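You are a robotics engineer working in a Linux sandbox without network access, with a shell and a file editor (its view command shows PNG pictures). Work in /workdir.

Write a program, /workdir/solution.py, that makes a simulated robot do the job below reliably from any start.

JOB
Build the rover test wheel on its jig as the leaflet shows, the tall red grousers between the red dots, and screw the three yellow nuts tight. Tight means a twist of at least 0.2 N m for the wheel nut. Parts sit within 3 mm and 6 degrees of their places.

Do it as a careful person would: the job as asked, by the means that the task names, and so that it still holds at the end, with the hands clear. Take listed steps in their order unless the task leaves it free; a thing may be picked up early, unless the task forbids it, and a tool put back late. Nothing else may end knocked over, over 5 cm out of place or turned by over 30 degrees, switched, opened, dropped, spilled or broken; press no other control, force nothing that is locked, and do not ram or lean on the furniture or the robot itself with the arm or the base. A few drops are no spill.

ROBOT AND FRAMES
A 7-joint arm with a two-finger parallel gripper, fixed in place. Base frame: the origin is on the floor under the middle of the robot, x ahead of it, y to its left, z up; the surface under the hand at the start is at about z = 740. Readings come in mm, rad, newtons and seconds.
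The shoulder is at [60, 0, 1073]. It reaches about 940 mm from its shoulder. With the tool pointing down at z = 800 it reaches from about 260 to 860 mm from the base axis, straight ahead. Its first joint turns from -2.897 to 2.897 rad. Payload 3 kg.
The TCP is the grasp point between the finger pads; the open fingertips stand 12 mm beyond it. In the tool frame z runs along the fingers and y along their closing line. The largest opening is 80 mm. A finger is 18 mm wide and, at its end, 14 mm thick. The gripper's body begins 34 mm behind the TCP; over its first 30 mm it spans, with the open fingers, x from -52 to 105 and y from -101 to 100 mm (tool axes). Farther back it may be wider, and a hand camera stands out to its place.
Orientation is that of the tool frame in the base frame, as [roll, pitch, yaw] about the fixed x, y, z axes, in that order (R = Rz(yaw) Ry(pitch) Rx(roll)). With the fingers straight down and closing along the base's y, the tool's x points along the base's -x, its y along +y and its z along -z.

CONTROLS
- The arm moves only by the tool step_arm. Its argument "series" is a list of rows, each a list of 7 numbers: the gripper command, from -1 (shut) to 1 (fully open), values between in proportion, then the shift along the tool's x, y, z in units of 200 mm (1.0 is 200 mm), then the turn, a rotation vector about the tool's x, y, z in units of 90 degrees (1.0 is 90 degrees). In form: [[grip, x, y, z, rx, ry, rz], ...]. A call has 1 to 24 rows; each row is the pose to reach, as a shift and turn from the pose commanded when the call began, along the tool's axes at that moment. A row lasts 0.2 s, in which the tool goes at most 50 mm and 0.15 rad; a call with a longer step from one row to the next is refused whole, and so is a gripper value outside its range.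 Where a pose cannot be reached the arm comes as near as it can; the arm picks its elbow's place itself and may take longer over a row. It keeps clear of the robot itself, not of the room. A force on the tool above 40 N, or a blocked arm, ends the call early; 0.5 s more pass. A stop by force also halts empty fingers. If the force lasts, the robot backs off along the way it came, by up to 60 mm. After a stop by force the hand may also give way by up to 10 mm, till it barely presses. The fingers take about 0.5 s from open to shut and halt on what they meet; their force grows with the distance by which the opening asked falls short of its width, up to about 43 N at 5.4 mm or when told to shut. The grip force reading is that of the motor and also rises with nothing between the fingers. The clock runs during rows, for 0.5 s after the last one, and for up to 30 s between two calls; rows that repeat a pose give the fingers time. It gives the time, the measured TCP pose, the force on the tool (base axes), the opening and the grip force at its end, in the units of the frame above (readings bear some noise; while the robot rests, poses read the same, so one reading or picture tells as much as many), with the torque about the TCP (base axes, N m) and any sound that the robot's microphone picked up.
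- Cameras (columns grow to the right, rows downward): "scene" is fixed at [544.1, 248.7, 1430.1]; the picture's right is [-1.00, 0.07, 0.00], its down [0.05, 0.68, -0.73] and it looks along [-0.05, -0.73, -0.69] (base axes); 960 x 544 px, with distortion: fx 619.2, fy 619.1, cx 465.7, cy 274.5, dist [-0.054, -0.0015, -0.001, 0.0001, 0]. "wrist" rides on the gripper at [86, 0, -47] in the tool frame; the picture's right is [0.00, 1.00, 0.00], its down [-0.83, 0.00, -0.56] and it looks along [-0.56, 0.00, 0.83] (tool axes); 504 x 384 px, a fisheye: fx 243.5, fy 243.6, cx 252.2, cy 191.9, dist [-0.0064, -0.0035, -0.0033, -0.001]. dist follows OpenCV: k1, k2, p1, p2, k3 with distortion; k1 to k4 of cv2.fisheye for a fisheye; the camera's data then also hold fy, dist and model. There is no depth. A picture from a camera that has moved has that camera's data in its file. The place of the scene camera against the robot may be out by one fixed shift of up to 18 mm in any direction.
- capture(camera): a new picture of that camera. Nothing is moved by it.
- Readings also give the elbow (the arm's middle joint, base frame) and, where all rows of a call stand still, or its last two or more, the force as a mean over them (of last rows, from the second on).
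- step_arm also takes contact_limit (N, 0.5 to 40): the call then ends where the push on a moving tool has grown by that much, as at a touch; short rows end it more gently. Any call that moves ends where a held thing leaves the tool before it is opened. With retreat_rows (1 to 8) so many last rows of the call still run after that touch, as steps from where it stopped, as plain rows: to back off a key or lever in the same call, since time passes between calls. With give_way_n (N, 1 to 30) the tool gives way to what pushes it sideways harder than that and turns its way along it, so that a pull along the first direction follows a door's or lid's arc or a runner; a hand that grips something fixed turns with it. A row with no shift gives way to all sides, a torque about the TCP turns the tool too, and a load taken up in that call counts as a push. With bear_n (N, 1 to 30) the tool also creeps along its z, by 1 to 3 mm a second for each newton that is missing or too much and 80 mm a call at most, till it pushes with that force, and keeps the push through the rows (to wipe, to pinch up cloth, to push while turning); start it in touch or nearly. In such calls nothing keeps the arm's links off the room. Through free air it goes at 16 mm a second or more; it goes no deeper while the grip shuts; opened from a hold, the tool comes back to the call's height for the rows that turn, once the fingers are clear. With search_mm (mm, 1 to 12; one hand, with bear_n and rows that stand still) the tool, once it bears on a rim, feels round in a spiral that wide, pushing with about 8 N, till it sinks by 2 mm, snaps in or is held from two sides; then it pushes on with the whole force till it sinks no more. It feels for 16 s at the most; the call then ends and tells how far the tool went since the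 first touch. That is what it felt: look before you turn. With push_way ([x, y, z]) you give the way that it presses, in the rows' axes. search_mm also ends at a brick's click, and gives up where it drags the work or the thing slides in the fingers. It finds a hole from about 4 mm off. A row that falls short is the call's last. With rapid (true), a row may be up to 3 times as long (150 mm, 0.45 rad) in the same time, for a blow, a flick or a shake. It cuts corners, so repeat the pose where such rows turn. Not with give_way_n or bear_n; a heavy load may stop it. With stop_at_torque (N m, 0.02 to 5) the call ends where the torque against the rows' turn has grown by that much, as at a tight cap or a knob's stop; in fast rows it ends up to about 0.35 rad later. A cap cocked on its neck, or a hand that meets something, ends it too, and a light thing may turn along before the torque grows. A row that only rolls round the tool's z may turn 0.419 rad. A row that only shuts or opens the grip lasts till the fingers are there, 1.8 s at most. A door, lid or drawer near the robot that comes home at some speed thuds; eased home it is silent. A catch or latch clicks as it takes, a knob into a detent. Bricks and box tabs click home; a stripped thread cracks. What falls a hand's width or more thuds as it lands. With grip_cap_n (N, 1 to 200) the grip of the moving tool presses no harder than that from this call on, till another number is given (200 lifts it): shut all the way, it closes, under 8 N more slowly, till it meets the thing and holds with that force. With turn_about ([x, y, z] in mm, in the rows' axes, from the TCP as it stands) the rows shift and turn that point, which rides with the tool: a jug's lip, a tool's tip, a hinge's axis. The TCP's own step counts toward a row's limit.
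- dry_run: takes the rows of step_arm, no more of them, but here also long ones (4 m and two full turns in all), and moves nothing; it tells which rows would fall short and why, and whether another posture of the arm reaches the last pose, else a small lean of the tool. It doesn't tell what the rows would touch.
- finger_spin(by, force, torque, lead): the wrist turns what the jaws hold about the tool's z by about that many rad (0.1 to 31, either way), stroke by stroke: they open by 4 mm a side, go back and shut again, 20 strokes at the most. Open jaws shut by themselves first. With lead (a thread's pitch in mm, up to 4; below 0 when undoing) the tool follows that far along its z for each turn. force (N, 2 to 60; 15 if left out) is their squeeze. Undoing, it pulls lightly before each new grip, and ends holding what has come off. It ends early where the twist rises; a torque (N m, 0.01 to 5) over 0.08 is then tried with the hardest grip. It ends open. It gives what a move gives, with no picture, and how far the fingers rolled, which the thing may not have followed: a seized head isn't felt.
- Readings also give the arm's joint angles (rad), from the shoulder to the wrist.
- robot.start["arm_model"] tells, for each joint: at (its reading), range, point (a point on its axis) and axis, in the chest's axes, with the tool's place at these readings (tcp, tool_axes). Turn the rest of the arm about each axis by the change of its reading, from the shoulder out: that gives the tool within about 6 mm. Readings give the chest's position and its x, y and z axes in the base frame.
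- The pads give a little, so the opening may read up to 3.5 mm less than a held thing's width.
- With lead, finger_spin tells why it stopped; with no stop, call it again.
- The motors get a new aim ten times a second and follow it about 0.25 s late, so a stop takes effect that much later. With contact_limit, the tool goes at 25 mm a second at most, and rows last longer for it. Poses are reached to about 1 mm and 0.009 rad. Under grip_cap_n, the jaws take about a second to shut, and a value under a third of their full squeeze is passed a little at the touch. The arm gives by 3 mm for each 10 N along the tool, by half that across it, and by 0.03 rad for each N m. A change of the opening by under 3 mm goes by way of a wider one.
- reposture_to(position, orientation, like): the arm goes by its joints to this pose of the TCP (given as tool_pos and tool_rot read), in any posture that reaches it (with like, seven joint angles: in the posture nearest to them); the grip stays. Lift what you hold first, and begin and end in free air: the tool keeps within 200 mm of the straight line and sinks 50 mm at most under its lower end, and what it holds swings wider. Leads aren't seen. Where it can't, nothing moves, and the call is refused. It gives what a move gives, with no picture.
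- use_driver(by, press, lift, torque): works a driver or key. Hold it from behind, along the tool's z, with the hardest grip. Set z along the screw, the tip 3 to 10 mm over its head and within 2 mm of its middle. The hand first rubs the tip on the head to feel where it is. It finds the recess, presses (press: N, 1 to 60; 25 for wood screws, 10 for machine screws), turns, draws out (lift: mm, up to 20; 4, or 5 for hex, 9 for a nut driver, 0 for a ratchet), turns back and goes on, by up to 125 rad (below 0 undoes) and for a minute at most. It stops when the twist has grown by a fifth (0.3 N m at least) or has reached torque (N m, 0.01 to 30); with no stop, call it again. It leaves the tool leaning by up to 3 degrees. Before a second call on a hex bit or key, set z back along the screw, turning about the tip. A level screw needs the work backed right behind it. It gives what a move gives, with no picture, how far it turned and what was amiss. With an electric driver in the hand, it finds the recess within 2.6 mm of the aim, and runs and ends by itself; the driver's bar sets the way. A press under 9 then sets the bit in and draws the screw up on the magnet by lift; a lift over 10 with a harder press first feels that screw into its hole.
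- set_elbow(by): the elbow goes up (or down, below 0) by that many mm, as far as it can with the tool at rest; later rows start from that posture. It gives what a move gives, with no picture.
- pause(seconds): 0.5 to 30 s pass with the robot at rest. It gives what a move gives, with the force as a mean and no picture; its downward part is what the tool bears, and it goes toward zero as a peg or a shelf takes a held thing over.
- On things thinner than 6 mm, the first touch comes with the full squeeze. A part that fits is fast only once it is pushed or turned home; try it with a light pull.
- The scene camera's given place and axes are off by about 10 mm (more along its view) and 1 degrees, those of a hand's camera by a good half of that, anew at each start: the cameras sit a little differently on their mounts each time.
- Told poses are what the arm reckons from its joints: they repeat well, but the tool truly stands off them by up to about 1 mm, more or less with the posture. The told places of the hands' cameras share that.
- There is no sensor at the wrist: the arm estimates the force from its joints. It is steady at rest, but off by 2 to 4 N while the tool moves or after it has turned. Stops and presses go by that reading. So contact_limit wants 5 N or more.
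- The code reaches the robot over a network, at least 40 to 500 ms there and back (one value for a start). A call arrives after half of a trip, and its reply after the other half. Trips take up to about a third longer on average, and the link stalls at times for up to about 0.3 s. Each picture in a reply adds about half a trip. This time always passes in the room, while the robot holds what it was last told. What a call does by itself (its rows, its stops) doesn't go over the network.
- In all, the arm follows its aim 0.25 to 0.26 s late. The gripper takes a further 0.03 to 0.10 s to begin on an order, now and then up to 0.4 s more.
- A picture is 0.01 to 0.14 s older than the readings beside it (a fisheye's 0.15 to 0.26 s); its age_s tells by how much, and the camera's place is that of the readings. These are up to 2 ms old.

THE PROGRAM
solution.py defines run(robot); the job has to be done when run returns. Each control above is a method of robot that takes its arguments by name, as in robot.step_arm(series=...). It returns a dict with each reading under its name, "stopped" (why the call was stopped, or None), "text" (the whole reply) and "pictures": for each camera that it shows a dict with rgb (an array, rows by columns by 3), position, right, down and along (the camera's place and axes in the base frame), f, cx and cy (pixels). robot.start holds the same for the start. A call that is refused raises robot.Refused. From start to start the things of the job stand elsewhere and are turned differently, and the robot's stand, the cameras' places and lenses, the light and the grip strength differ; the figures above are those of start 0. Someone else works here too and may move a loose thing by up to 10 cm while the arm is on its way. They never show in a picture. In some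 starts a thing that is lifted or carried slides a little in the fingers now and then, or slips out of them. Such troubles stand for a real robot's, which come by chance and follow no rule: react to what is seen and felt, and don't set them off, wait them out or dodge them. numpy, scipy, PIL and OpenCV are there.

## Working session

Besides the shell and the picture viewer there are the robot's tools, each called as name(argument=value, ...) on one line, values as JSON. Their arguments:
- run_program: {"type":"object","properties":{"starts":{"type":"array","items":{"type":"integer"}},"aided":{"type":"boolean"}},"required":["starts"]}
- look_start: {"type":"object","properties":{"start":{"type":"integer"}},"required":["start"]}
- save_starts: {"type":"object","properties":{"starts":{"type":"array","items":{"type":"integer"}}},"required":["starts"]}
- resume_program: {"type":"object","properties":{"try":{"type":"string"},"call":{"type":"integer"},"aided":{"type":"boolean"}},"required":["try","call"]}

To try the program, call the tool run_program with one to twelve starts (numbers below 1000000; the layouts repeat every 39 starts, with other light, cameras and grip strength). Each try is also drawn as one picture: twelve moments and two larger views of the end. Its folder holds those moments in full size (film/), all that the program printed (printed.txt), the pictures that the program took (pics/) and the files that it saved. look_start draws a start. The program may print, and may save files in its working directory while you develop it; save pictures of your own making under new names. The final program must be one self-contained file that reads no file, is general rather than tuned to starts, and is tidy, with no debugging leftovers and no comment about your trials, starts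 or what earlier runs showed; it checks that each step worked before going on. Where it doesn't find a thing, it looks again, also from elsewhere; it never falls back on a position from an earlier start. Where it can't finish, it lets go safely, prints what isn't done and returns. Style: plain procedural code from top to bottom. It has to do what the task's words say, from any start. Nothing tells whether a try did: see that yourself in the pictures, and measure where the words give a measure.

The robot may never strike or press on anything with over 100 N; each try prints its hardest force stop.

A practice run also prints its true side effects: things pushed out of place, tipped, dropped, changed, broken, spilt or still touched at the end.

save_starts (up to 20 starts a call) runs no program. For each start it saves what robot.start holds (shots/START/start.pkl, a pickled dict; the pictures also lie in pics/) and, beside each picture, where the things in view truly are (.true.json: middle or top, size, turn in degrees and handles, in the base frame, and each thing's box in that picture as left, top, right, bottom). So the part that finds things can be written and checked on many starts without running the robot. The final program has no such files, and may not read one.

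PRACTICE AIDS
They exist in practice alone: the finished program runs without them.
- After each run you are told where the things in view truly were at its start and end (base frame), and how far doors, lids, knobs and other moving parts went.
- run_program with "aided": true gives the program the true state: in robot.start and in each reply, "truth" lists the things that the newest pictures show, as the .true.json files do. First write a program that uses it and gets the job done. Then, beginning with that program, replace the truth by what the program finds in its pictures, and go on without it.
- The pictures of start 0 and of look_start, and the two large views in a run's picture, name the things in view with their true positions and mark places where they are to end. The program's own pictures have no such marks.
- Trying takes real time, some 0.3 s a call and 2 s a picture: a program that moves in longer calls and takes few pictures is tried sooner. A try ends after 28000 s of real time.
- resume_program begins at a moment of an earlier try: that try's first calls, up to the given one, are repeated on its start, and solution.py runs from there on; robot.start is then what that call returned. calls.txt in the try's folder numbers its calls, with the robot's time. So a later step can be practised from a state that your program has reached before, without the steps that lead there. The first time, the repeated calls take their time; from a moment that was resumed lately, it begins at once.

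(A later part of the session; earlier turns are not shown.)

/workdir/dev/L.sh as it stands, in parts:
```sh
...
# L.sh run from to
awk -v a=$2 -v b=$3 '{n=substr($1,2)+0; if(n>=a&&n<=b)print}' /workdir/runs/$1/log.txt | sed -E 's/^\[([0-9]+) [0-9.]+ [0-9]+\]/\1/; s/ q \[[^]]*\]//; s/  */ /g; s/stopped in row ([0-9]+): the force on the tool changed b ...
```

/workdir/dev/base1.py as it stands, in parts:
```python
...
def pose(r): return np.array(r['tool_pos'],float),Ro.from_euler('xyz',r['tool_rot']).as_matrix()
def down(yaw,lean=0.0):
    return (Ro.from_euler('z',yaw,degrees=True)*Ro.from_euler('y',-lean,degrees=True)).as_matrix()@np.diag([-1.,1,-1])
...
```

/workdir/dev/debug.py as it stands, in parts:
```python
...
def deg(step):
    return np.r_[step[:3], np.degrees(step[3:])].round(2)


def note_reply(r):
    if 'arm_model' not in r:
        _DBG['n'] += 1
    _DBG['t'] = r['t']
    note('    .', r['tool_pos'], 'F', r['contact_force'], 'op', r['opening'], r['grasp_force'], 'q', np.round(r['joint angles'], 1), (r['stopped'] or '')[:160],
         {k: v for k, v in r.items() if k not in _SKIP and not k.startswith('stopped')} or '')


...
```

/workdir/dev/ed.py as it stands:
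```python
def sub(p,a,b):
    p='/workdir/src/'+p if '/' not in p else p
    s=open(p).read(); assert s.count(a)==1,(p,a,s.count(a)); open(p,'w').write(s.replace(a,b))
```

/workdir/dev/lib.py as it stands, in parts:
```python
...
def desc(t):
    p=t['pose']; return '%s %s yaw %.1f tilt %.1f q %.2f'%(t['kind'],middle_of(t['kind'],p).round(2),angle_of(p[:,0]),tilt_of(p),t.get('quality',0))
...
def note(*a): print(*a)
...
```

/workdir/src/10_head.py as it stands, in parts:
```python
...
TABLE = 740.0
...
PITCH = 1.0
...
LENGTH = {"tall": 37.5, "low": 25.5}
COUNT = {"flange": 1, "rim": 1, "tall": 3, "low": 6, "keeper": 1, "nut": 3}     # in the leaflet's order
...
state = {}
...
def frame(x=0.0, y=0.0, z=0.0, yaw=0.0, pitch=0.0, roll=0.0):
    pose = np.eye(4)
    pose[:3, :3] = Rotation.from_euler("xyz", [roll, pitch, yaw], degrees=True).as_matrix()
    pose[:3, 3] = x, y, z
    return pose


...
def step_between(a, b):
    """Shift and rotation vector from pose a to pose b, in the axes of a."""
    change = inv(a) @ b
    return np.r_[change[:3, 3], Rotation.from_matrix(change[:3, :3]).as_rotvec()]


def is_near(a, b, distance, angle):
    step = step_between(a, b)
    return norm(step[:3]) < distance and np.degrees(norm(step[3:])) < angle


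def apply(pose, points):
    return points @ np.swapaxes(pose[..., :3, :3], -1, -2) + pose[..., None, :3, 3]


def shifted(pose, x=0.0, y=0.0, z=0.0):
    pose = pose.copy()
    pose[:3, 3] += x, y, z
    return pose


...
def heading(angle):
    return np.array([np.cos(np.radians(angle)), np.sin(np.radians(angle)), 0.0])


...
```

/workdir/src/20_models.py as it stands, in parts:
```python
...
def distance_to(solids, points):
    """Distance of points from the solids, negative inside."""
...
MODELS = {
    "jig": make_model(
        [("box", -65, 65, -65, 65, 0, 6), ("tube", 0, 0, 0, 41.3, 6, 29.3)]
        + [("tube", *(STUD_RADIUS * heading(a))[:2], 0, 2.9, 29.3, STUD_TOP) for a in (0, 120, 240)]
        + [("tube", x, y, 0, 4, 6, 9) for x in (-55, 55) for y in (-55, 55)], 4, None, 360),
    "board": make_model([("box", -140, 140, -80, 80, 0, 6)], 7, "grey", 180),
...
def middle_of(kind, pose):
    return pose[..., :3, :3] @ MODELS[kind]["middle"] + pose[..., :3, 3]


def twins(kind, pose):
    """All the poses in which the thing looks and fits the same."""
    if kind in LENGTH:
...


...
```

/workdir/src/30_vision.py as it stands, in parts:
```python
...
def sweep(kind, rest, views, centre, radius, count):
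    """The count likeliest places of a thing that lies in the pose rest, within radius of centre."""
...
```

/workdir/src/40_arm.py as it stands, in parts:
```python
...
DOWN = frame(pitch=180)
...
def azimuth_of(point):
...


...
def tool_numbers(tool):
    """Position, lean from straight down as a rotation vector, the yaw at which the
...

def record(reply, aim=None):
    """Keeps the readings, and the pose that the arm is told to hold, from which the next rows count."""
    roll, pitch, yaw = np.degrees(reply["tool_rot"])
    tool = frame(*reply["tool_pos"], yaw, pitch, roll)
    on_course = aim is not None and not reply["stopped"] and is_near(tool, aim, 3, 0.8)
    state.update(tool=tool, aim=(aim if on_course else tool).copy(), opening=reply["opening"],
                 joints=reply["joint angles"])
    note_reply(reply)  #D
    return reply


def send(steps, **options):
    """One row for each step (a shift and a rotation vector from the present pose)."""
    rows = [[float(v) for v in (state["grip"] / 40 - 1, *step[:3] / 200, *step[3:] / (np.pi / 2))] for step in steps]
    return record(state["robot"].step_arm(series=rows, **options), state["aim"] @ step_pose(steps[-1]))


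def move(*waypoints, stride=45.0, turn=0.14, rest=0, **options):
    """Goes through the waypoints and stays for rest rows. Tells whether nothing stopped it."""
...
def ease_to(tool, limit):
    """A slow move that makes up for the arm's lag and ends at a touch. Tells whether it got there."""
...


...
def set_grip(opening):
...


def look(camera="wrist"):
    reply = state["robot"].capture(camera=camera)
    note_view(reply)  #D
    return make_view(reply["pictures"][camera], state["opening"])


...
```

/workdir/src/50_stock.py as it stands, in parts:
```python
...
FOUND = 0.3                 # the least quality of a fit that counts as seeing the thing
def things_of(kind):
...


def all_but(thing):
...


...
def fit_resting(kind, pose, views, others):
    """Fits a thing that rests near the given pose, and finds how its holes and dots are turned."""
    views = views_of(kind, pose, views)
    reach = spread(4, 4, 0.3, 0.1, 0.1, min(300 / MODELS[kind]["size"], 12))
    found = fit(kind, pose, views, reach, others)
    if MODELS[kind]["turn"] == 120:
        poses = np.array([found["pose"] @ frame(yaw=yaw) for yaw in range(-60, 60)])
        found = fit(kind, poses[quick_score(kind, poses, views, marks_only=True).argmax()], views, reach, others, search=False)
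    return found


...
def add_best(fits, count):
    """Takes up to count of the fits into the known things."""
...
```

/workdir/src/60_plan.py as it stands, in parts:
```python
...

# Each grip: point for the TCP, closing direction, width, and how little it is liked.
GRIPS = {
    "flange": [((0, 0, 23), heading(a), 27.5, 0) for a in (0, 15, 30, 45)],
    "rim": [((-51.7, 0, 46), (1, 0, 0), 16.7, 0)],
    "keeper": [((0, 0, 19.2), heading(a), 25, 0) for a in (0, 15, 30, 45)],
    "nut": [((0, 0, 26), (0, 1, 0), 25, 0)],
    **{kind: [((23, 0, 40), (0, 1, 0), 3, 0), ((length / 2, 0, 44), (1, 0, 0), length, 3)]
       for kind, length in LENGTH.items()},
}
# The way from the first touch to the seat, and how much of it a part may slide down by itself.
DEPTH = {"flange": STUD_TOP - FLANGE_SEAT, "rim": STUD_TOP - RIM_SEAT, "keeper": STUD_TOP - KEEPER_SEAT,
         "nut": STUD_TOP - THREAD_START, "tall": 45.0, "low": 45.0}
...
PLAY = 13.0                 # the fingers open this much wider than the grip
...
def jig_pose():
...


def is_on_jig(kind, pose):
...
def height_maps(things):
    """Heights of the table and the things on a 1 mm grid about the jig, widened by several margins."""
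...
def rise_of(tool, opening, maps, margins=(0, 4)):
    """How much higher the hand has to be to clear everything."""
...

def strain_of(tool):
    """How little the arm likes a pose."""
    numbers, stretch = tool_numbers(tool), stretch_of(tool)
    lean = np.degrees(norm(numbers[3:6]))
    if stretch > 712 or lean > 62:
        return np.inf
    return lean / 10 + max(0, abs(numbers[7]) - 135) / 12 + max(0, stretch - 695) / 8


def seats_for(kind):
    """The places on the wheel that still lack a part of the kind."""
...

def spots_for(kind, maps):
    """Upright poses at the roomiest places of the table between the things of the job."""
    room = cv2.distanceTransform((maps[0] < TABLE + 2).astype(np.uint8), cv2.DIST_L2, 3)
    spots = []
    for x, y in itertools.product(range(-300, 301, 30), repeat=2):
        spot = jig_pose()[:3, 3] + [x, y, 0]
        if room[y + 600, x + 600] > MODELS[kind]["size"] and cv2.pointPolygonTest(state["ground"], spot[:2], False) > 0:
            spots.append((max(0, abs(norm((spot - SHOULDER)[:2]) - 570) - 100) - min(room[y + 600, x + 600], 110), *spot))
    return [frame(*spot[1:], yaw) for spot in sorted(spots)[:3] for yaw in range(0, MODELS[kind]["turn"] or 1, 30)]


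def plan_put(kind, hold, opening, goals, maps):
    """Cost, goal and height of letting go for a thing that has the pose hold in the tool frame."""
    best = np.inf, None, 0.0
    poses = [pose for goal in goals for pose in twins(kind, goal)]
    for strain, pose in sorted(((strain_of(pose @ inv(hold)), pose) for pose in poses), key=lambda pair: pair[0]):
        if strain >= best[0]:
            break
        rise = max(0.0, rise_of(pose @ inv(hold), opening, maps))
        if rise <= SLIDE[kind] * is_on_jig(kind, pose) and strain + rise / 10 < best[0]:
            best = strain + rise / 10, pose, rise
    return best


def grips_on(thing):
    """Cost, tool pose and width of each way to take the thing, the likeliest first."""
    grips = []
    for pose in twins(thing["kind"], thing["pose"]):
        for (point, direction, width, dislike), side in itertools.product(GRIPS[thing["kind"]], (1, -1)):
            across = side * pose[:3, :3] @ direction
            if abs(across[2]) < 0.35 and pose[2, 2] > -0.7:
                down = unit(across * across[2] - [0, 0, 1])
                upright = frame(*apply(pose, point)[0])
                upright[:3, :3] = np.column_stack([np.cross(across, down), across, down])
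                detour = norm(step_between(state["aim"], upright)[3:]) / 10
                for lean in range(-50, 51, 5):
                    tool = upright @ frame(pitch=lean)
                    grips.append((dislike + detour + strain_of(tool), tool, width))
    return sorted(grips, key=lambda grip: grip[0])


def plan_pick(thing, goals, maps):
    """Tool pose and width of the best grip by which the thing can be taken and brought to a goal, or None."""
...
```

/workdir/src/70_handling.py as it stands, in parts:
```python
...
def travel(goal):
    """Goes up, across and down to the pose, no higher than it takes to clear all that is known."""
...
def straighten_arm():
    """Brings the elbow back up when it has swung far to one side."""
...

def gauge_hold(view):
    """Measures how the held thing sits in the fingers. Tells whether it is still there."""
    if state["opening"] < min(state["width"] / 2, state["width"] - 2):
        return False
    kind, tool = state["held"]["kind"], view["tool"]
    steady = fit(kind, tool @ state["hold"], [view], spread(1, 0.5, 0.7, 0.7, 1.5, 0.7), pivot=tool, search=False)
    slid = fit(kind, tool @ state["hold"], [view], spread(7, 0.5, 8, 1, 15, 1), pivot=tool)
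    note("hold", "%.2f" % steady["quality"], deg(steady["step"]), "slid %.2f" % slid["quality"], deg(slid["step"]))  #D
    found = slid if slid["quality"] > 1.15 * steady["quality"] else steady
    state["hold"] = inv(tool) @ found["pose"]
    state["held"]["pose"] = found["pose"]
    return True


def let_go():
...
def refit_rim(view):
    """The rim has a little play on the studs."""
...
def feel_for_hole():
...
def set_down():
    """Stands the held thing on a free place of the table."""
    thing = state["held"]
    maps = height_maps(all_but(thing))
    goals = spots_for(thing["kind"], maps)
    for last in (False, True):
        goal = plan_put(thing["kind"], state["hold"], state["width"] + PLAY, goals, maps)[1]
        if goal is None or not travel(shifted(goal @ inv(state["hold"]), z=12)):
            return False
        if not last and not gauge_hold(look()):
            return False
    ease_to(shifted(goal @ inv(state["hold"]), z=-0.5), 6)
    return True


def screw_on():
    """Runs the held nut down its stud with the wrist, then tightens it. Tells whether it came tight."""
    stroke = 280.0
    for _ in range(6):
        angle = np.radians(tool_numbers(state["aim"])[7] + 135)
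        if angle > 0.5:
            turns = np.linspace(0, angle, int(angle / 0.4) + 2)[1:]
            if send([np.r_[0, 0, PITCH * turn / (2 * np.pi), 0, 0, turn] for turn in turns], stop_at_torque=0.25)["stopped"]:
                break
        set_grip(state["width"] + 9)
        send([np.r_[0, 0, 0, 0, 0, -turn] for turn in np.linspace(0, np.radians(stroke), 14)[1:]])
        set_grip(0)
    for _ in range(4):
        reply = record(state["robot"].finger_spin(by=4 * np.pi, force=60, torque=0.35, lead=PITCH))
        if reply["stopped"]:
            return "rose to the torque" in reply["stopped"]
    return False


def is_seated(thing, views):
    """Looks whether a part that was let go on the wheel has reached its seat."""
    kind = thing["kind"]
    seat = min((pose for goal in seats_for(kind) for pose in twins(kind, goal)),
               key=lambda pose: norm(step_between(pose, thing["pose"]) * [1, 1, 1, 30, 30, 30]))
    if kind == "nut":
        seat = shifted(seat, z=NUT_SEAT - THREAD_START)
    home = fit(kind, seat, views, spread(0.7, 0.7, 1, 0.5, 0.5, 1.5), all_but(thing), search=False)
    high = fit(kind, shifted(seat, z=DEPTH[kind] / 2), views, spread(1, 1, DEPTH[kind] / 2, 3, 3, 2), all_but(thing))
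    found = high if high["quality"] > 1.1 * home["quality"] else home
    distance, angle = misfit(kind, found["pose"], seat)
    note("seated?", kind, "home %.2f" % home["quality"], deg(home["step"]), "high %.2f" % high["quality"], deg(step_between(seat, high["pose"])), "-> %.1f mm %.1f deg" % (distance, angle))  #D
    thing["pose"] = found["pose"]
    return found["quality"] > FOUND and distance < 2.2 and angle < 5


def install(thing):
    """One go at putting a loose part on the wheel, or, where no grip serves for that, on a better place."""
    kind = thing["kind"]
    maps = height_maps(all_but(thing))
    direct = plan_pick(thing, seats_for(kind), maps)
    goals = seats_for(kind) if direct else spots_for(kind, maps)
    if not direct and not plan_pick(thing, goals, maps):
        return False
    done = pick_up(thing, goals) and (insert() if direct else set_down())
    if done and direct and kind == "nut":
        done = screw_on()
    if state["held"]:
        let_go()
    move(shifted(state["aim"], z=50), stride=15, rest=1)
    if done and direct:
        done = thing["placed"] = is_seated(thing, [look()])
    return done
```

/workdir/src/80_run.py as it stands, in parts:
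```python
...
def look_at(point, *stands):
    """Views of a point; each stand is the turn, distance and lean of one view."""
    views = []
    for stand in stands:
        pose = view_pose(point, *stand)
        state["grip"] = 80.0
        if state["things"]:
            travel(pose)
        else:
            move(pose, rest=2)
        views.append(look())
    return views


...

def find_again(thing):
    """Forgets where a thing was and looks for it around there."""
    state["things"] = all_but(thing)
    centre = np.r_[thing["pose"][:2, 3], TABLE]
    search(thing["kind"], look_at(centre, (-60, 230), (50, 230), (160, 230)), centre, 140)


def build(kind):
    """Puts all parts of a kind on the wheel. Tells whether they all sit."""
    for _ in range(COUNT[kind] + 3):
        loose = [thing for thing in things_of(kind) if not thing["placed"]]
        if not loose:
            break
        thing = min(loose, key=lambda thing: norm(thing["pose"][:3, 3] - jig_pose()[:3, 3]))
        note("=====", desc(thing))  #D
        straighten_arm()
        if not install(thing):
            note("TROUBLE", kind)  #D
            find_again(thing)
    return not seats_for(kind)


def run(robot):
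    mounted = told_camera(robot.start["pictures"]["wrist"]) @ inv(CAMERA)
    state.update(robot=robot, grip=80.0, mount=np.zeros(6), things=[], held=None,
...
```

View /workdir/v/a.png

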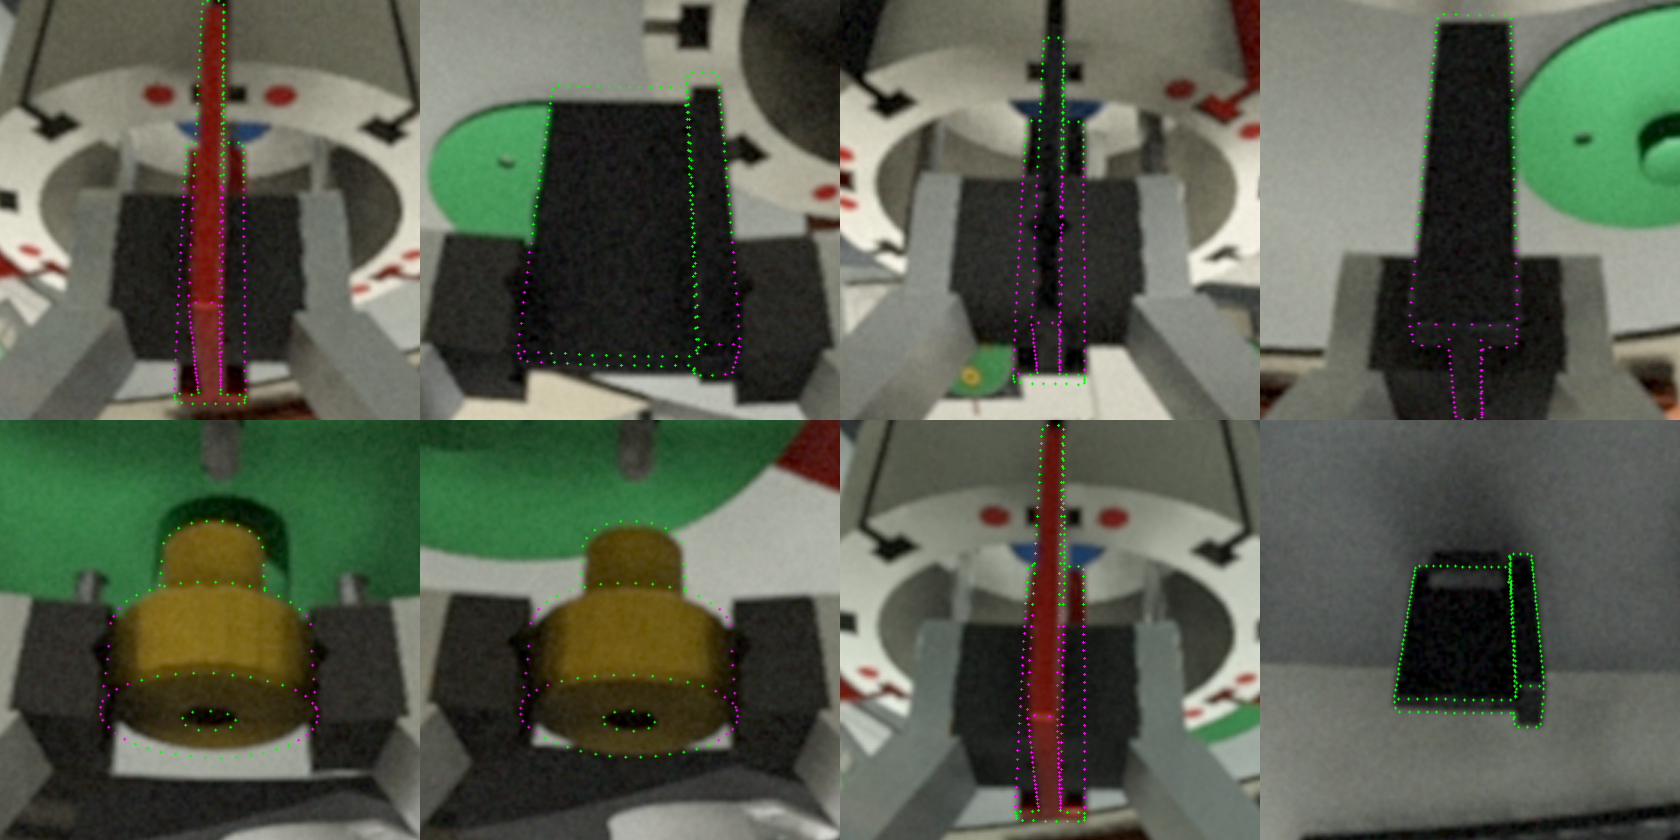

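```bash
cd /workdir && python3 - <<'E'
exec(open('dev/ed.py').read())
open('dev/ed.py','a').write('''
def rep(p,name,new):
    import re
    p='/workdir/src/'+p; s=open(p).read()
    m=re.search(r'^def '+name+r'\\(.*?(?=\\n\\n\\n|\\Z)',s,re.S|re.M); assert m,name
    open(p,'w').write((s[:m.start()]+new.strip('\\n')+s[m.end():]).replace('\\n'*6,'\\n'*3).rstrip('\\n')+'\\n')
''')
exec(open('dev/ed.py').read())
rep('40_arm.py','record','''
def record(reply, aim=None):
    """Keeps the readings, and the pose that the arm is told to hold, from which the next rows count."""
    roll, pitch, yaw = np.degrees(reply["tool_rot"])
    tool = frame(*reply["tool_pos"], yaw, pitch, roll)
    if aim is not None and "on the row's line" in (reply["stopped"] or ""):
        aim[:3, 3] = tool[:3, 3]
    elif reply["stopped"]:
        aim = None
    state["aim"] = aim if aim is not None and is_near(tool, aim, 4, 1) else tool.copy()
    state.update(tool=tool, opening=reply["opening"], joints=reply["joint angles"])
    note_reply(reply)  #D
    return reply
''')
sub('40_arm.py','''    reply = state["robot"].capture(camera=camera)
''','''    """A picture, once the arm has come to rest."""
    send(np.zeros((1, 6)))
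    reply = state["robot"].capture(camera=camera)
''')
sub('60_plan.py','''# Each grip: point for the TCP, closing direction, width, and how little it is liked.
GRIPS = {
    "flange": [((0, 0, 23), heading(a), 27.5, 0) for a in (0, 15, 30, 45)],
    "rim": [((-51.7, 0, 46), (1, 0, 0), 16.7, 0)],
    "keeper": [((0, 0, 19.2), heading(a), 25, 0) for a in (0, 15, 30, 45)],
    "nut": [((0, 0, 26), (0, 1, 0), 25, 0)],
    **{kind: [((23, 0, 40), (0, 1, 0), 3, 0), ((length / 2, 0, 44), (1, 0, 0), length, 3)]
       for kind, length in LENGTH.items()},
}''','''# Each grip: point for the TCP, heading of the closing line, width, and how little it is liked.
GRIPS = {
    "flange": [((0, 0, 23), a, 27.5, 0) for a in range(0, 120, 15)],
    "rim": [((-51.7, 0, 46), a, 16.7, 0) for a in (0, 180)],
    "keeper": [((0, 0, 19.2), a, 25, 0) for a in range(0, 120, 15)],
    "nut": [((0, 0, 26), 0, 25, 0)],
    **{kind: [((23, 0, 40), 90, 3, 0), ((23, 0, 40), -90, 3, 2.5)] + [((length / 2, 0, 44), a, length, 4) for a in (0, 180)]
       for kind, length in LENGTH.items()},
}''')
sub('60_plan.py','''        for (point, direction, width, dislike), side in itertools.product(GRIPS[thing["kind"]], (1, -1)):
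            across = side * pose[:3, :3] @ direction
''','''        for point, direction, width, dislike in GRIPS[thing["kind"]]:
            across = pose[:3, :3] @ heading(direction)
''')
rep('50_stock.py','search','''
def level_at(point):
    """Height of what a small thing rests on there: the table, the board or the foot of the jig."""
    plates = things_of("board") + things_of("jig")
    under = np.r_[point[:2], TABLE + 3]
    return TABLE + 6 * any(distance_to(MODELS[plate["kind"]]["solids"], apply(inv(plate["pose"]), under))[0] < 0 for plate in plates)


def candidates(kind, views, centre, radius, count, others):
    poses = [pose for height in ((0, 6) if MODELS[kind]["size"] < 40 else (0,)) for pose in
             sweep(kind, shifted(MODELS[kind]["rests"][0], z=height), views, centre, radius, count)
             if kind not in COUNT or level_at(middle_of(kind, pose)) == TABLE + height]
    return [fit_resting(kind, pose, views, others) for pose in poses]


def search(kind, views, centre, radius):
    """Looks for the missing things of a kind, upright on the table or on the board."""
    missing = COUNT.get(kind, 1) - len(things_of(kind))
    if missing:
        add_best(candidates(kind, views, centre, radius, missing + 1, state["things"]), missing)
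''')
rep('70_handling.py','confirm','''
def confirm(thing, views):
    """Fits a loose thing anew where it was last seen. Tells whether it is still there."""
    found = fit_resting(thing["kind"], thing["pose"], views, all_but(thing))
    note("confirm", desc(found), deg(step_between(thing["pose"], found["pose"]))[[0, 1, 2, 5]])  #D
    if found["quality"] > FOUND:
        thing["pose"] = found["pose"]
    return found["quality"] > FOUND
''')
rep('70_handling.py','pick_up','''
def pick_up(thing, tool, width):
    """Takes a loose thing by the planned grip, with two looks on the way down. Tells whether it is held."""
    hold = inv(tool) @ thing["pose"]
    state["grip"] = width + PLAY
    if not travel(shifted(tool, z=75)):
        return False
    views = []
    for height in (28, 0):
        views.append(look())
        if not confirm(thing, views):
            return False
        tool = thing["pose"] @ inv(hold)
        ease_to(shifted(tool, z=height), 8)
    note("at grip", deg(step_between(tool, state["tool"])))  #D
    if not is_near(state["tool"], tool, 3.5, 3):
        return False
    set_grip(0)
    error = step_between(state["tool"], tool)
    state.update(held=thing, width=width, hold=shifted(hold, x=error[0], z=error[2]))
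    return abs(state["opening"] - width + 0.6) < 1.7
''')
sub('50_stock.py','''min(300 / MODELS[kind]["size"], 12))
''','''min(300 / MODELS[kind]["size"], 12))
    if kind == "nut" and abs(pose[2, 2]) > 0.9:
        reach[5] = 0
''')
sub('70_handling.py','1.15 * steady','1.4 * steady')
rep('70_handling.py','insert','''
def push_in(tool, depth, rise):
    """Lowers the held part from over its seat, where the hand would have the pose tool, till it is
    rise over it. Where it meets the edge of the hole, it feels for it. Tells whether it went in."""
    ease_to(shifted(tool, z=depth + 4), 8)
    note("over", deg(step_between(shifted(tool, z=depth + 4), state["tool"])), "rise %.1f" % rise)  #D
    entered = ease_to(shifted(tool, z=max(depth - 8, rise)), 7) or state["tool"][2, 3] < tool[2, 3] + depth - 4
    if not entered and is_holding():
        entered = feel_for_hole()
    if entered and is_holding() and state["tool"][2, 3] > tool[2, 3] + rise + 1.5:
        move(shifted(state["aim"], z=tool[2, 3] + rise - state["tool"][2, 3]), stride=5, contact_limit=18)
    note("in", (state["tool"] - tool)[:3, 3].round(2))  #D
    return state["tool"][2, 3] - tool[2, 3] < max(rise + 2, depth / 2)


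def insert():
    """Brings the held part to its seat, as far down as the hand can go with it. Tells whether it went in."""
    kind, opening = state["held"]["kind"], state["width"] + PLAY
    maps = height_maps(all_but(state["held"]))
    seat = plan_put(kind, state["hold"], opening, seats_for(kind), maps, slack=3)[1]
    if seat is None:
        return False
    for _ in range(5):
        travel(shifted(seat @ inv(state["hold"]), z=DEPTH[kind] + 14))
        view = look()
        if not is_holding():
            return False
        gauge_hold(view)
        if kind in LENGTH:
            refit_rim(view)
            seat = seat_near(kind, seat)
        tool = seat @ inv(state["hold"])
        if is_near(state["aim"], shifted(tool, z=DEPTH[kind] + 14), 6, 4):
            if push_in(tool, DEPTH[kind], max(0.0, rise_of(tool, opening, maps))):
                return True
            note("BLOCKED")  #D
            ease_to(shifted(state["tool"], z=tool[2, 3] + DEPTH[kind] + 6 - state["tool"][2, 3]), 30)
    return False
''')
sub('70_handling.py','''def gauge_hold(view):
    """Measures how the held thing sits in the fingers. Tells whether it is still there."""
    if state["opening"] < min(state["width"] / 2, state["width"] - 2):
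        return False
''','''def is_holding():
    return state["opening"] > state["width"] / 3


def gauge_hold(view):
    """Measures how the held thing sits in the fingers."""
''')
sub('70_handling.py','''    state["held"]["pose"] = found["pose"]
    return True
''','''    state["held"]["pose"] = found["pose"]
''')
sub('70_handling.py','''        if not last and not gauge_hold(look()):
            return False
''','''        if not last:
            gauge_hold(look())
''')
sub('70_handling.py','goals, maps)[1]','goals, maps, slack=3)[1]')
sub('60_plan.py','def plan_put(kind, hold, opening, goals, maps):','def plan_put(kind, hold, opening, goals, maps, slack=0):')
sub('60_plan.py','(strain_of(pose @ inv(hold)), pose)','(strain_of(pose @ inv(hold), slack), pose)')
sub('60_plan.py','SLIDE[kind] * is_on_jig(kind, pose) and','SLIDE[kind] * is_on_jig(kind, pose) + slack and')
sub('60_plan.py','def strain_of(tool):','def strain_of(tool, slack=0):')
sub('60_plan.py','stretch > 712 or lean > 62:','stretch > 712 + slack or lean > 62 + slack:')
sub('60_plan.py','def spots_for(','''def seat_near(kind, pose):
    return min((twin for seat in seats_for(kind) for twin in twins(kind, seat)),
               key=lambda twin: norm(step_between(twin, pose) * [1, 1, 1, 30, 30, 30]))


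def spots_for(''')
sub('70_handling.py','''    seat = min((pose for goal in seats_for(kind) for pose in twins(kind, goal)),
               key=lambda pose: norm(step_between(pose, thing["pose"]) * [1, 1, 1, 30, 30, 30]))
''','''    seat = seat_near(kind, thing["pose"])
''')
rep('70_handling.py','screw_on','''
def roll(angle, lead=0.0, **options):
    """Turns the hand about its own axis. Tells whether nothing stopped it."""
    turns = np.radians(np.linspace(0, angle, int(abs(angle) / 23) + 2)[1:])
    return not send([np.r_[0, 0, lead * turn / (2 * np.pi), 0, 0, turn] for turn in turns], **options)["stopped"]


def screw_on(nut):
    """Runs a nut that rests on its thread down with the wrist, then tightens it. Tells whether it came tight."""
    stud = seat_near("nut", nut["pose"])[:3, 3]
    roll(tool_numbers(state["aim"])[7] - 145)
    ease_to(frame(*stud + [0, 0, 28], yaw=tool_numbers(state["aim"])[6:].sum()) @ DOWN, 10)
    for _ in range(7):
        set_grip(0)
        if not is_holding():
            return False
        if not roll(280, PITCH, stop_at_torque=0.25):
            break
        set_grip(state["width"] + 9)
        roll(-280)
    for _ in range(4):
        reply = record(state["robot"].finger_spin(by=4 * np.pi, force=60, torque=0.35, lead=PITCH))
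        if reply["stopped"]:
            return "rose to the torque" in reply["stopped"]
    return False
''')
rep('70_handling.py','install','''
def install(thing):
    """One go at putting a loose part on the wheel, or, where no grip serves for that, on a better place."""
    kind = thing["kind"]
    maps = height_maps(all_but(thing))
    direct = plan_pick(thing, seats_for(kind), maps)
    grip = direct or plan_pick(thing, spots_for(kind, maps), maps)
    if not grip:
        return False
    done = pick_up(thing, *grip) and (insert() if direct else set_down())
    if state["held"]:
        let_go()
    if done and direct and kind == "nut":
        done = screw_on(thing)
        set_grip(state["width"] + PLAY)
    move(shifted(state["aim"], z=50), stride=15)
    if done and direct:
        done = thing["placed"] = is_seated(thing, [look()])
    return done
''')
rep('80_run.py','find_again','''
def hunt(kind, centre):
    """Looks for the missing things of a kind about the centre, then all round the jig."""
    places = [centre] + [jig_pose()[:3, 3] + 200 * heading(azimuth_of(jig_pose()[:3, 3]) + a) for a in (60, 120, 180, 240, 300)]
    for place in places:
        if len(things_of(kind)) < COUNT[kind]:
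            place = np.r_[place[:2], TABLE]
            search(kind, look_at(place, (-60, 250), (50, 250), (160, 250)), place, 170)
''')
rep('80_run.py','build','''
def build(kind):
    """Puts all parts of a kind on the wheel. Tells whether they all sit."""
    centre = jig_pose()[:3, 3]
    for _ in range(COUNT[kind] + 3):
        hunt(kind, centre)
        loose = [thing for thing in things_of(kind) if not thing["placed"]]
        if not loose:
            break
        thing = min(loose, key=lambda thing: norm(thing["pose"][:3, 3] - jig_pose()[:3, 3]))
        note("=====", desc(thing))  #D
        straighten_arm()
        if not install(thing):
            note("TROUBLE", kind)  #D
            state["things"], centre = all_but(thing), thing["pose"][:3, 3]
    return not seats_for(kind)
''')
sub('80_run.py','move(pose, rest=2)','move(pose, rest=1)')
E
cat > dev/x_quick.py <<'E'
_is_seated = is_seated
def screw_on(nut):
    return True
def is_seated(thing, views):
    return thing['kind'] == 'nut' or _is_seated(thing, views)
E
cat > dev/S.py <<'E'
# summary of runs: python3 dev/S.py 019
import sys,glob,re,numpy as np
for d in sorted(glob.glob(f'/workdir/runs/{sys.argv[1]}*'),key=lambda d:int(d.split('start')[1])):
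    L=open(d+'/log.txt').read().splitlines()
    print('##',d.split('/')[-1],L[-1].split(']')[0],open(d+'/printed.txt').read().strip()[-300:].replace('\n',' | '))
    kind=''
    for l in L:
        n=l[1:].split()[0]; s=re.sub(' +',' ',l.split(']',1)[1].strip()); v=[float(x) for x in re.findall(r'-?\d+\.?\d*',s)]
        show=False
        if s.startswith('====='): kind=s.split()[1]
        if s.startswith('jig') and abs(v[2]-792.5)>0.8: show=True
        if s.startswith('confirm') and (v[5]<0.4 or max(map(abs,v[6:9]))>2): show=True
        if s.startswith('hold') and (v[0]<0.42 or v[7]>1.25*v[0] or max(map(abs,v[1:4]))>1.5): show=True
        if s.startswith('seated') and (v[-2]>1.5 or v[0]<0.38): show=True
        if re.match('[A-Z]{5,}',s): show=True
        if s.startswith('.') and ('stopped' in s or 'heard' in s or 'reach' in s):
            show=True; s=re.sub(r' q \[[^]]*\]','',s); s=re.sub(r'stopped in row (\d+): the force on the tool changed by as much as was asked[^{]*',r'TOUCH r\1 ',s); s=re.sub('; the commanded pose[^{]*','',s)
        if show: print('  ',n,kind,s[:170])
E
python3 dev/build.py dev/x_quick.py
```

```text
1290 lines
```

run_program(starts=[18,13,8,15,34,36,1,24], aided=true)

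```text
start 18: the program ran to its end; ended at 531 s after 336 calls; force stops 0; side effects: none; picture: runs/019_start18/film.png
truly, at the start (base frame, mm): hub flange middle [331.0, 406.0, 752.0], turned 37.0 degrees; slotted rim middle [122.0, 467.0, 765.0], turned -155.0 degrees; tall grouser middle [553.0, 358.0, 768.0], turned 63.0 degrees; low grouser middle [504.0, 377.0, 768.0], turned 63.0 degrees; low grouser middle [596.0, 329.0, 768.0], turned 63.0 degrees; tall grouser middle [630.0, 393.0, 768.0], turned 63.0 degrees; low grouser middle [535.0, 436.0, 768.0], turned 63.0 degrees; low grouser middle [581.0, 412.0, 768.0], turned 63.0 degrees; tall grouser middle [568.0, 501.0, 768.0], turned 63.0 degrees; low grouser middle [612.0, 472.0, 768.0], turned 63.0 degrees; low grouser middle [658.0, 448.0, 768.0], turned 63.0 degrees; keeper disc middle [393.0, 818.0, 748.0], turned 145.0 degrees; wheel nut middle [464.0, 328.0, 759.0], turned -84.0 degrees; wheel nut middle [509.0, 298.0, 759.0], turned -95.0 degrees; wheel nut middle [580.0, 250.0, 759.0], turned 11.0 degrees
truly, at the end (base frame, mm): slotted rim middle [440.0, 531.0, 803.0], turned -45.0 degrees; tall grouser middle [375.0, 548.0, 805.0], turned 165.0 degrees; low grouser middle [415.0, 475.0, 805.0], turned -114.0 degrees; tall grouser middle [459.0, 466.0, 805.0], turned -75.0 degrees; low grouser middle [502.0, 537.0, 805.0], turned 5.0 degrees; tall grouser middle [488.0, 579.0, 805.0], turned 45.0 degrees; low grouser middle [385.0, 505.0, 805.0], turned -155.0 degrees; low grouser middle [491.0, 497.0, 805.0], turned -34.0 degrees; keeper disc middle [439.0, 531.0, 837.0], turned 75.0 degrees; wheel nut middle [409.0, 540.0, 851.0], turned -10.0 degrees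; wheel nut middle [462.0, 554.0, 851.0], turned -81.0 degrees; wheel nut middle [448.0, 501.0, 851.0], turned 41.0 degrees; parts board middle [566.0, 383.0, 748.0], turned -27.0 degrees; wheel leaflet middle [678.0, 680.0, 873.0], turned -49.0 degrees; sample tin middle [704.0, 272.0, 757.0], turned -49.0 degrees; sample tin middle [641.0, 210.0, 757.0], turned -38.0 degrees

start 13: the program ran to its end; ended at 1015 s after 599 calls; force stops 0; side effects: none; picture: runs/019_start13/film.png
truly, at the start (base frame, mm): hub flange middle [602.0, 637.0, 752.0], turned -40.0 degrees; slotted rim middle [334.0, 428.0, 765.0], turned 134.0 degrees; tall grouser middle [633.0, 341.0, 768.0], turned 46.0 degrees; low grouser middle [591.0, 373.0, 768.0], turned 46.0 degrees; low grouser middle [667.0, 301.0, 768.0], turned 46.0 degrees; tall grouser middle [717.0, 354.0, 768.0], turned 46.0 degrees; low grouser middle [638.0, 422.0, 768.0], turned 46.0 degrees; low grouser middle [675.0, 386.0, 768.0], turned 46.0 degrees; tall grouser middle [688.0, 474.0, 768.0], turned 46.0 degrees; low grouser middle [722.0, 434.0, 768.0], turned 46.0 degrees; low grouser middle [759.0, 398.0, 768.0], turned 46.0 degrees; keeper disc middle [401.0, 740.0, 748.0], turned -67.0 degrees; wheel nut middle [540.0, 324.0, 759.0], turned 136.0 degrees; wheel nut middle [567.0, 277.0, 759.0], turned 46.0 degrees; wheel nut middle [620.0, 248.0, 759.0], turned 136.0 degrees; sample tin middle [774.0, 148.0, 757.0], turned -57.0 degrees
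truly, at the end (base frame, mm): slotted rim middle [510.0, 531.0, 803.0], turned -45.0 degrees; tall grouser middle [557.0, 580.0, 805.0], turned 45.0 degrees; low grouser middle [515.0, 593.0, 805.0], turned 87.0 degrees; low grouser middle [757.0, 560.0, 752.0], turned -14.0 degrees; tall grouser middle [528.0, 466.0, 805.0], turned -75.0 degrees; low grouser middle [454.0, 505.0, 805.0], turned -155.0 degrees; low grouser middle [709.0, 596.0, 744.0], turned -178.0 degrees; tall grouser middle [445.0, 549.0, 805.0], turned 165.0 degrees; low grouser middle [571.0, 537.0, 805.0], turned 5.0 degrees; low grouser middle [561.0, 496.0, 805.0], turned -34.0 degrees; keeper disc middle [510.0, 532.0, 837.0], turned -165.0 degrees; wheel nut middle [533.0, 554.0, 851.0], turned -164.0 degrees; wheel nut middle [480.0, 540.0, 851.0], turned 46.0 degrees; wheel nut middle [519.0, 501.0, 851.0], turned -44.0 degrees; parts board middle [653.0, 362.0, 748.0], turned -44.0 degrees; wheel leaflet middle [756.0, 720.0, 873.0], turned -45.0 degrees
Not done: low grouser

start 8: the program ran to its end; ended at 1568 s after 837 calls; force stops 0; side effects: none; picture: runs/019_start8/film.png
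truly, at the start (base frame, mm): hub flange middle [556.0, 669.0, 752.0], turned 63.0 degrees; slotted rim middle [375.0, 401.0, 765.0], turned 44.0 degrees; tall grouser middle [595.0, 365.0, 768.0], turned 46.0 degrees; low grouser middle [553.0, 397.0, 768.0], turned 46.0 degrees; low grouser middle [628.0, 325.0, 768.0], turned 46.0 degrees; tall grouser middle [678.0, 378.0, 768.0], turned 46.0 degrees; low grouser middle [599.0, 446.0, 768.0], turned 46.0 degrees; low grouser middle [637.0, 410.0, 768.0], turned 46.0 degrees; tall grouser middle [649.0, 498.0, 768.0], turned 46.0 degrees; low grouser middle [683.0, 458.0, 768.0], turned 46.0 degrees; low grouser middle [721.0, 422.0, 768.0], turned 46.0 degrees; keeper disc middle [412.0, 763.0, 748.0], turned -157.0 degrees; wheel nut middle [484.0, 348.0, 759.0], turned 136.0 degrees; wheel nut middle [542.0, 310.0, 759.0], turned 136.0 degrees; wheel nut middle [582.0, 272.0, 759.0], turned 136.0 degrees
truly, at the end (base frame, mm): slotted rim middle [475.0, 567.0, 803.0], turned 75.0 degrees; tall grouser middle [571.0, 676.0, 743.0], turned -36.0 degrees; low grouser middle [525.0, 532.0, 805.0], turned -34.0 degrees; low grouser middle [449.0, 511.0, 805.0], turned -116.0 degrees; tall grouser middle [522.0, 616.0, 805.0], turned 45.0 degrees; low grouser middle [419.0, 541.0, 805.0], turned -154.0 degrees; low grouser middle [561.0, 442.0, 748.0], turned -46.0 degrees; tall grouser middle [410.0, 584.0, 805.0], turned 165.0 degrees; low grouser middle [702.0, 531.0, 753.0], turned -48.0 degrees; low grouser middle [536.0, 573.0, 805.0], turned 5.0 degrees; keeper disc middle [475.0, 567.0, 837.0], turned -165.0 degrees; wheel nut middle [498.0, 590.0, 851.0], turned -44.0 degrees; wheel nut middle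 [444.0, 575.0, 851.0], turned 136.0 degrees; wheel nut middle [483.0, 536.0, 851.0], turned 136.0 degrees; parts board middle [614.0, 386.0, 748.0], turned -44.0 degrees; wheel leaflet middle [694.0, 790.0, 873.0], turned -44.0 degrees
Not done: tall grouser
Not done: low grouser

start 15: the program ran to its end; ended at 1333 s after 784 calls; force stops 0; side effects: none; picture: runs/019_start15/film.png
truly, at the start (base frame, mm): hub flange middle [512.0, 659.0, 752.0], turned -158.0 degrees; slotted rim middle [372.0, 397.0, 765.0], turned -24.0 degrees; tall grouser middle [693.0, 325.0, 768.0], turned 40.0 degrees; low grouser middle [655.0, 362.0, 768.0], turned 40.0 degrees; low grouser middle [722.0, 282.0, 768.0], turned 40.0 degrees; tall grouser middle [778.0, 329.0, 768.0], turned 40.0 degrees; low grouser middle [707.0, 405.0, 768.0], turned 40.0 degrees; low grouser middle [740.0, 365.0, 768.0], turned 40.0 degrees; tall grouser middle [762.0, 451.0, 768.0], turned 40.0 degrees; low grouser middle [791.0, 408.0, 768.0], turned 40.0 degrees; low grouser middle [825.0, 368.0, 768.0], turned 40.0 degrees; keeper disc middle [427.0, 776.0, 748.0], turned -33.0 degrees; wheel nut middle [599.0, 319.0, 759.0], turned 130.0 degrees; wheel nut middle [650.0, 282.0, 759.0], turned -180.0 degrees; wheel nut middle [670.0, 234.0, 759.0], turned 130.0 degrees
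truly, at the end (base frame, mm): slotted rim middle [546.0, 497.0, 803.0], turned -44.0 degrees; tall grouser middle [593.0, 545.0, 805.0], turned 46.0 degrees; low grouser middle [702.0, 418.0, 755.0], turned 133.0 degrees; tall grouser middle [481.0, 513.0, 805.0], turned 166.0 degrees; low grouser middle [607.0, 503.0, 805.0], turned 6.0 degrees; low grouser middle [597.0, 462.0, 805.0], turned -34.0 degrees; tall grouser middle [761.0, 529.0, 743.0], turned -130.0 degrees; low grouser middle [490.0, 470.0, 805.0], turned -154.0 degrees; low grouser middle [825.0, 368.0, 768.0], turned 40.0 degrees; keeper disc middle [546.0, 497.0, 837.0], turned -165.0 degrees; wheel nut middle [569.0, 519.0, 851.0], turned 159.0 degrees; wheel nut middle [515.0, 505.0, 851.0], turned 165.0 degrees; wheel nut middle [554.0, 465.0, 851.0], turned -161.0 degrees; parts board middle [715.0, 344.0, 748.0], turned -50.0 degrees; wheel leaflet middle [768.0, 697.0, 873.0], turned -45.0 degrees; sample tin middle [810.0, 237.0, 757.0], turned -49.0 degrees
Not done: tall grouser
Not done: low grouser

start 34: the program ran to its end; ended at 1429 s after 708 calls; force stops 0; side effects: none; picture: runs/019_start34/film.png
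truly, at the start (base frame, mm): hub flange middle [135.0, 821.0, 752.0], turned -41.0 degrees; slotted rim middle [-55.0, 545.0, 765.0], turned -101.0 degrees; tall grouser middle [311.0, 653.0, 768.0], turned 96.0 degrees; low grouser middle [260.0, 642.0, 768.0], turned 96.0 degrees; low grouser middle [363.0, 653.0, 768.0], turned 96.0 degrees; tall grouser middle [355.0, 725.0, 768.0], turned 96.0 degrees; low grouser middle [253.0, 708.0, 768.0], turned 96.0 degrees; low grouser middle [304.0, 714.0, 768.0], turned 96.0 degrees; tall grouser middle [245.0, 781.0, 768.0], turned 96.0 degrees; low grouser middle [297.0, 780.0, 768.0], turned 96.0 degrees; low grouser middle [349.0, 786.0, 768.0], turned 96.0 degrees; keeper disc middle [-89.0, 711.0, 748.0], turned -51.0 degrees; wheel nut middle [264.0, 571.0, 759.0], turned -174.0 degrees; wheel nut middle [332.0, 582.0, 759.0], turned 100.0 degrees; wheel nut middle [373.0, 583.0, 759.0], turned -174.0 degrees
truly, at the end (base frame, mm): slotted rim middle [85.0, 687.0, 803.0], turned 1.0 degrees; tall grouser middle [27.0, 654.0, 805.0], turned -152.0 degrees; low grouser middle [124.0, 735.0, 805.0], turned 51.0 degrees; low grouser middle [317.0, 757.0, 768.0], turned 102.0 degrees; tall grouser middle [-13.0, 558.0, 743.0], turned -4.0 degrees; low grouser middle [145.0, 699.0, 805.0], turned 10.0 degrees; low grouser middle [65.0, 629.0, 805.0], turned -109.0 degrees; tall grouser middle [84.0, 755.0, 805.0], turned 91.0 degrees; low grouser middle [45.0, 734.0, 805.0], turned 129.0 degrees; low grouser middle [107.0, 629.0, 805.0], turned -68.0 degrees; keeper disc middle [85.0, 687.0, 837.0], turned 120.0 degrees; wheel nut middle [57.0, 671.0, 851.0], turned -110.0 degrees; wheel nut middle [369.0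, 631.0, 757.0], turned 133.0 degrees; wheel nut middle [85.0, 719.0, 851.0], turned 36.0 degrees; parts board middle [307.0, 681.0, 748.0], turned 6.0 degrees; wheel leaflet middle [85.0, 997.0, 873.0], turned 1.0 degrees
Not done: tall grouser
Not done: low grouser
Not done: wheel nut

start 36: the program ran to its end; ended at 1464 s after 799 calls; force stops 0; side effects: none; picture: runs/019_start36/film.png
truly, at the start (base frame, mm): hub flange middle [560.0, -663.0, 752.0], turned 0.0 degrees; slotted rim middle [367.0, -477.0, 765.0], turned -95.0 degrees; tall grouser middle [209.0, -644.0, 768.0], turned -32.0 degrees; low grouser middle [232.0, -597.0, 768.0], turned -32.0 degrees; low grouser middle [176.0, -685.0, 768.0], turned -32.0 degrees; tall grouser middle [238.0, -723.0, 768.0], turned -32.0 degrees; low grouser middle [289.0, -633.0, 768.0], turned -32.0 degrees; low grouser middle [261.0, -677.0, 768.0], turned -32.0 degrees; tall grouser middle [350.0, -671.0, 768.0], turned -32.0 degrees; low grouser middle [317.0, -712.0, 768.0], turned -32.0 degrees; low grouser middle [290.0, -756.0, 768.0], turned -32.0 degrees; keeper disc middle [641.0, -466.0, 748.0], turned -70.0 degrees; wheel nut middle [174.0, -556.0, 759.0], turned 58.0 degrees; wheel nut middle [144.0, -603.0, 759.0], turned 58.0 degrees; wheel nut middle [128.0, -661.0, 759.0], turned -48.0 degrees
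truly, at the end (base frame, mm): slotted rim middle [462.0, -581.0, 803.0], turned -135.0 degrees; tall grouser middle [397.0, -598.0, 805.0], turned -169.0 degrees; low grouser middle [468.0, -643.0, 805.0], turned -85.0 degrees; low grouser middle [176.0, -685.0, 768.0], turned -32.0 degrees; tall grouser middle [479.0, -516.0, 805.0], turned 75.0 degrees; low grouser middle [361.0, -620.0, 753.0], turned 53.0 degrees; low grouser middle [427.0, -632.0, 805.0], turned -125.0 degrees; tall grouser middle [510.0, -629.0, 805.0], turned -44.0 degrees; low grouser middle [411.0, -694.0, 744.0], turned -125.0 degrees; low grouser middle [290.0, -756.0, 768.0], turned -32.0 degrees; keeper disc middle [461.0, -581.0, 837.0], turned -135.0 degrees; wheel nut middle [484.0, -604.0, 851.0], turned 44.0 degrees; wheel nut middle [469.0, -550.0, 851.0], turned -122.0 degrees; wheel nut middle [430.0, -590.0, 851.0], turned -66.0 degrees; wheel leaflet middle [674.0, -795.0, 873.0], turned -135.0 degrees; parts board middle [233.0, -659.0, 748.0], turned -122.0 degrees
Not done: low grouser

start 1: the program ran to its end; ended at 593 s after 327 calls; force stops 0; side effects: none; picture: runs/019_start1/film.png
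truly, at the start (base frame, mm): hub flange middle [610.0, 564.0, 752.0], turned 41.0 degrees; slotted rim middle [271.0, 321.0, 765.0], turned -58.0 degrees; tall grouser middle [660.0, 325.0, 768.0], turned 57.0 degrees; low grouser middle [613.0, 349.0, 768.0], turned 57.0 degrees; low grouser middle [700.0, 291.0, 768.0], turned 57.0 degrees; tall grouser middle [740.0, 352.0, 768.0], turned 57.0 degrees; low grouser middle [650.0, 405.0, 768.0], turned 57.0 degrees; low grouser middle [693.0, 376.0, 768.0], turned 57.0 degrees; tall grouser middle [690.0, 465.0, 768.0], turned 57.0 degrees; low grouser middle [730.0, 432.0, 768.0], turned 57.0 degrees; low grouser middle [774.0, 403.0, 768.0], turned 57.0 degrees; keeper disc middle [380.0, 562.0, 748.0], turned -109.0 degrees; wheel nut middle [566.0, 314.0, 759.0], turned 68.0 degrees; wheel nut middle [618.0, 261.0, 759.0], turned 147.0 degrees; wheel nut middle [664.0, 231.0, 759.0], turned 147.0 degrees
truly, at the end (base frame, mm): slotted rim middle [511.0, 461.0, 803.0], turned -45.0 degrees; tall grouser middle [560.0, 509.0, 805.0], turned 45.0 degrees; low grouser middle [476.0, 511.0, 805.0], turned 128.0 degrees; tall grouser middle [529.0, 396.0, 805.0], turned -75.0 degrees; low grouser middle [562.0, 426.0, 805.0], turned -35.0 degrees; low grouser middle [573.0, 466.0, 805.0], turned 6.0 degrees; tall grouser middle [446.0, 479.0, 805.0], turned 165.0 degrees; low grouser middle [456.0, 436.0, 805.0], turned -154.0 degrees; low grouser middle [485.0, 406.0, 805.0], turned -118.0 degrees; keeper disc middle [511.0, 461.0, 837.0], turned -165.0 degrees; wheel nut middle [533.0, 484.0, 851.0], turned -68.0 degrees; wheel nut middle [480.0, 469.0, 851.0], turned -48.0 degrees; wheel nut middle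 [519.0, 430.0, 851.0], turned -17.0 degrees; parts board middle [675.0, 349.0, 748.0], turned -33.0 degrees; wheel leaflet middle [724.0, 674.0, 873.0], turned -45.0 degrees; sample tin middle [774.0, 202.0, 757.0], turned -49.0 degrees

start 24: the program ran to its end; ended at 1210 s after 592 calls; force stops 0; side effects: none; picture: runs/019_start24/film.png
truly, at the start (base frame, mm): hub flange middle [873.0, 97.0, 752.0], turned -59.0 degrees; slotted rim middle [513.0, 144.0, 765.0], turned 142.0 degrees; tall grouser middle [642.0, -97.0, 768.0], turned 1.0 degrees; low grouser middle [636.0, -45.0, 768.0], turned 1.0 degrees; low grouser middle [638.0, -149.0, 768.0], turned 1.0 degrees; tall grouser middle [710.0, -148.0, 768.0], turned 1.0 degrees; low grouser middle [703.0, -44.0, 768.0], turned 1.0 degrees; low grouser middle [704.0, -96.0, 768.0], turned 1.0 degrees; tall grouser middle [776.0, -43.0, 768.0], turned 1.0 degrees; low grouser middle [771.0, -96.0, 768.0], turned 1.0 degrees; low grouser middle [771.0, -148.0, 768.0], turned 1.0 degrees; keeper disc middle [804.0, 330.0, 748.0], turned 3.0 degrees; wheel nut middle [553.0, -27.0, 759.0], turned 163.0 degrees; wheel nut middle [549.0, -106.0, 759.0], turned 156.0 degrees; wheel nut middle [567.0, -153.0, 759.0], turned 91.0 degrees
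truly, at the end (base frame, mm): slotted rim middle [737.0, 66.0, 803.0], turned 150.0 degrees; tall grouser middle [642.0, -97.0, 768.0], turned 1.0 degrees; low grouser middle [748.0, 126.0, 805.0], turned 79.0 degrees; low grouser middle [650.0, -116.0, 759.0], turned -74.0 degrees; tall grouser middle [710.0, -148.0, 768.0], turned 1.0 degrees; low grouser middle [785.0, 105.0, 805.0], turned 40.0 degrees; low grouser middle [747.0, 5.0, 805.0], turned -80.0 degrees; tall grouser middle [804.0, 65.0, 805.0], turned 0.0 degrees; low grouser middle [679.0, 45.0, 805.0], turned -161.0 degrees; low grouser middle [620.0, 11.0, 744.0], turned -17.0 degrees; keeper disc middle [736.0, 65.0, 837.0], turned -90.0 degrees; wheel nut middle [721.0, 93.0, 851.0], turned -151.0 degrees; wheel nut middle [769.0, 65.0, 851.0], turned 154.0 degrees; wheel nut middle [721.0, 37.0, 851.0], turned 91.0 degrees; parts board middle [671.0, -97.0, 748.0], turned -89.0 degrees; wheel leaflet middle [1047.0, -4.0, 873.0], turned -90.0 degrees
Not done: tall grouser
Not done: low grouser
```

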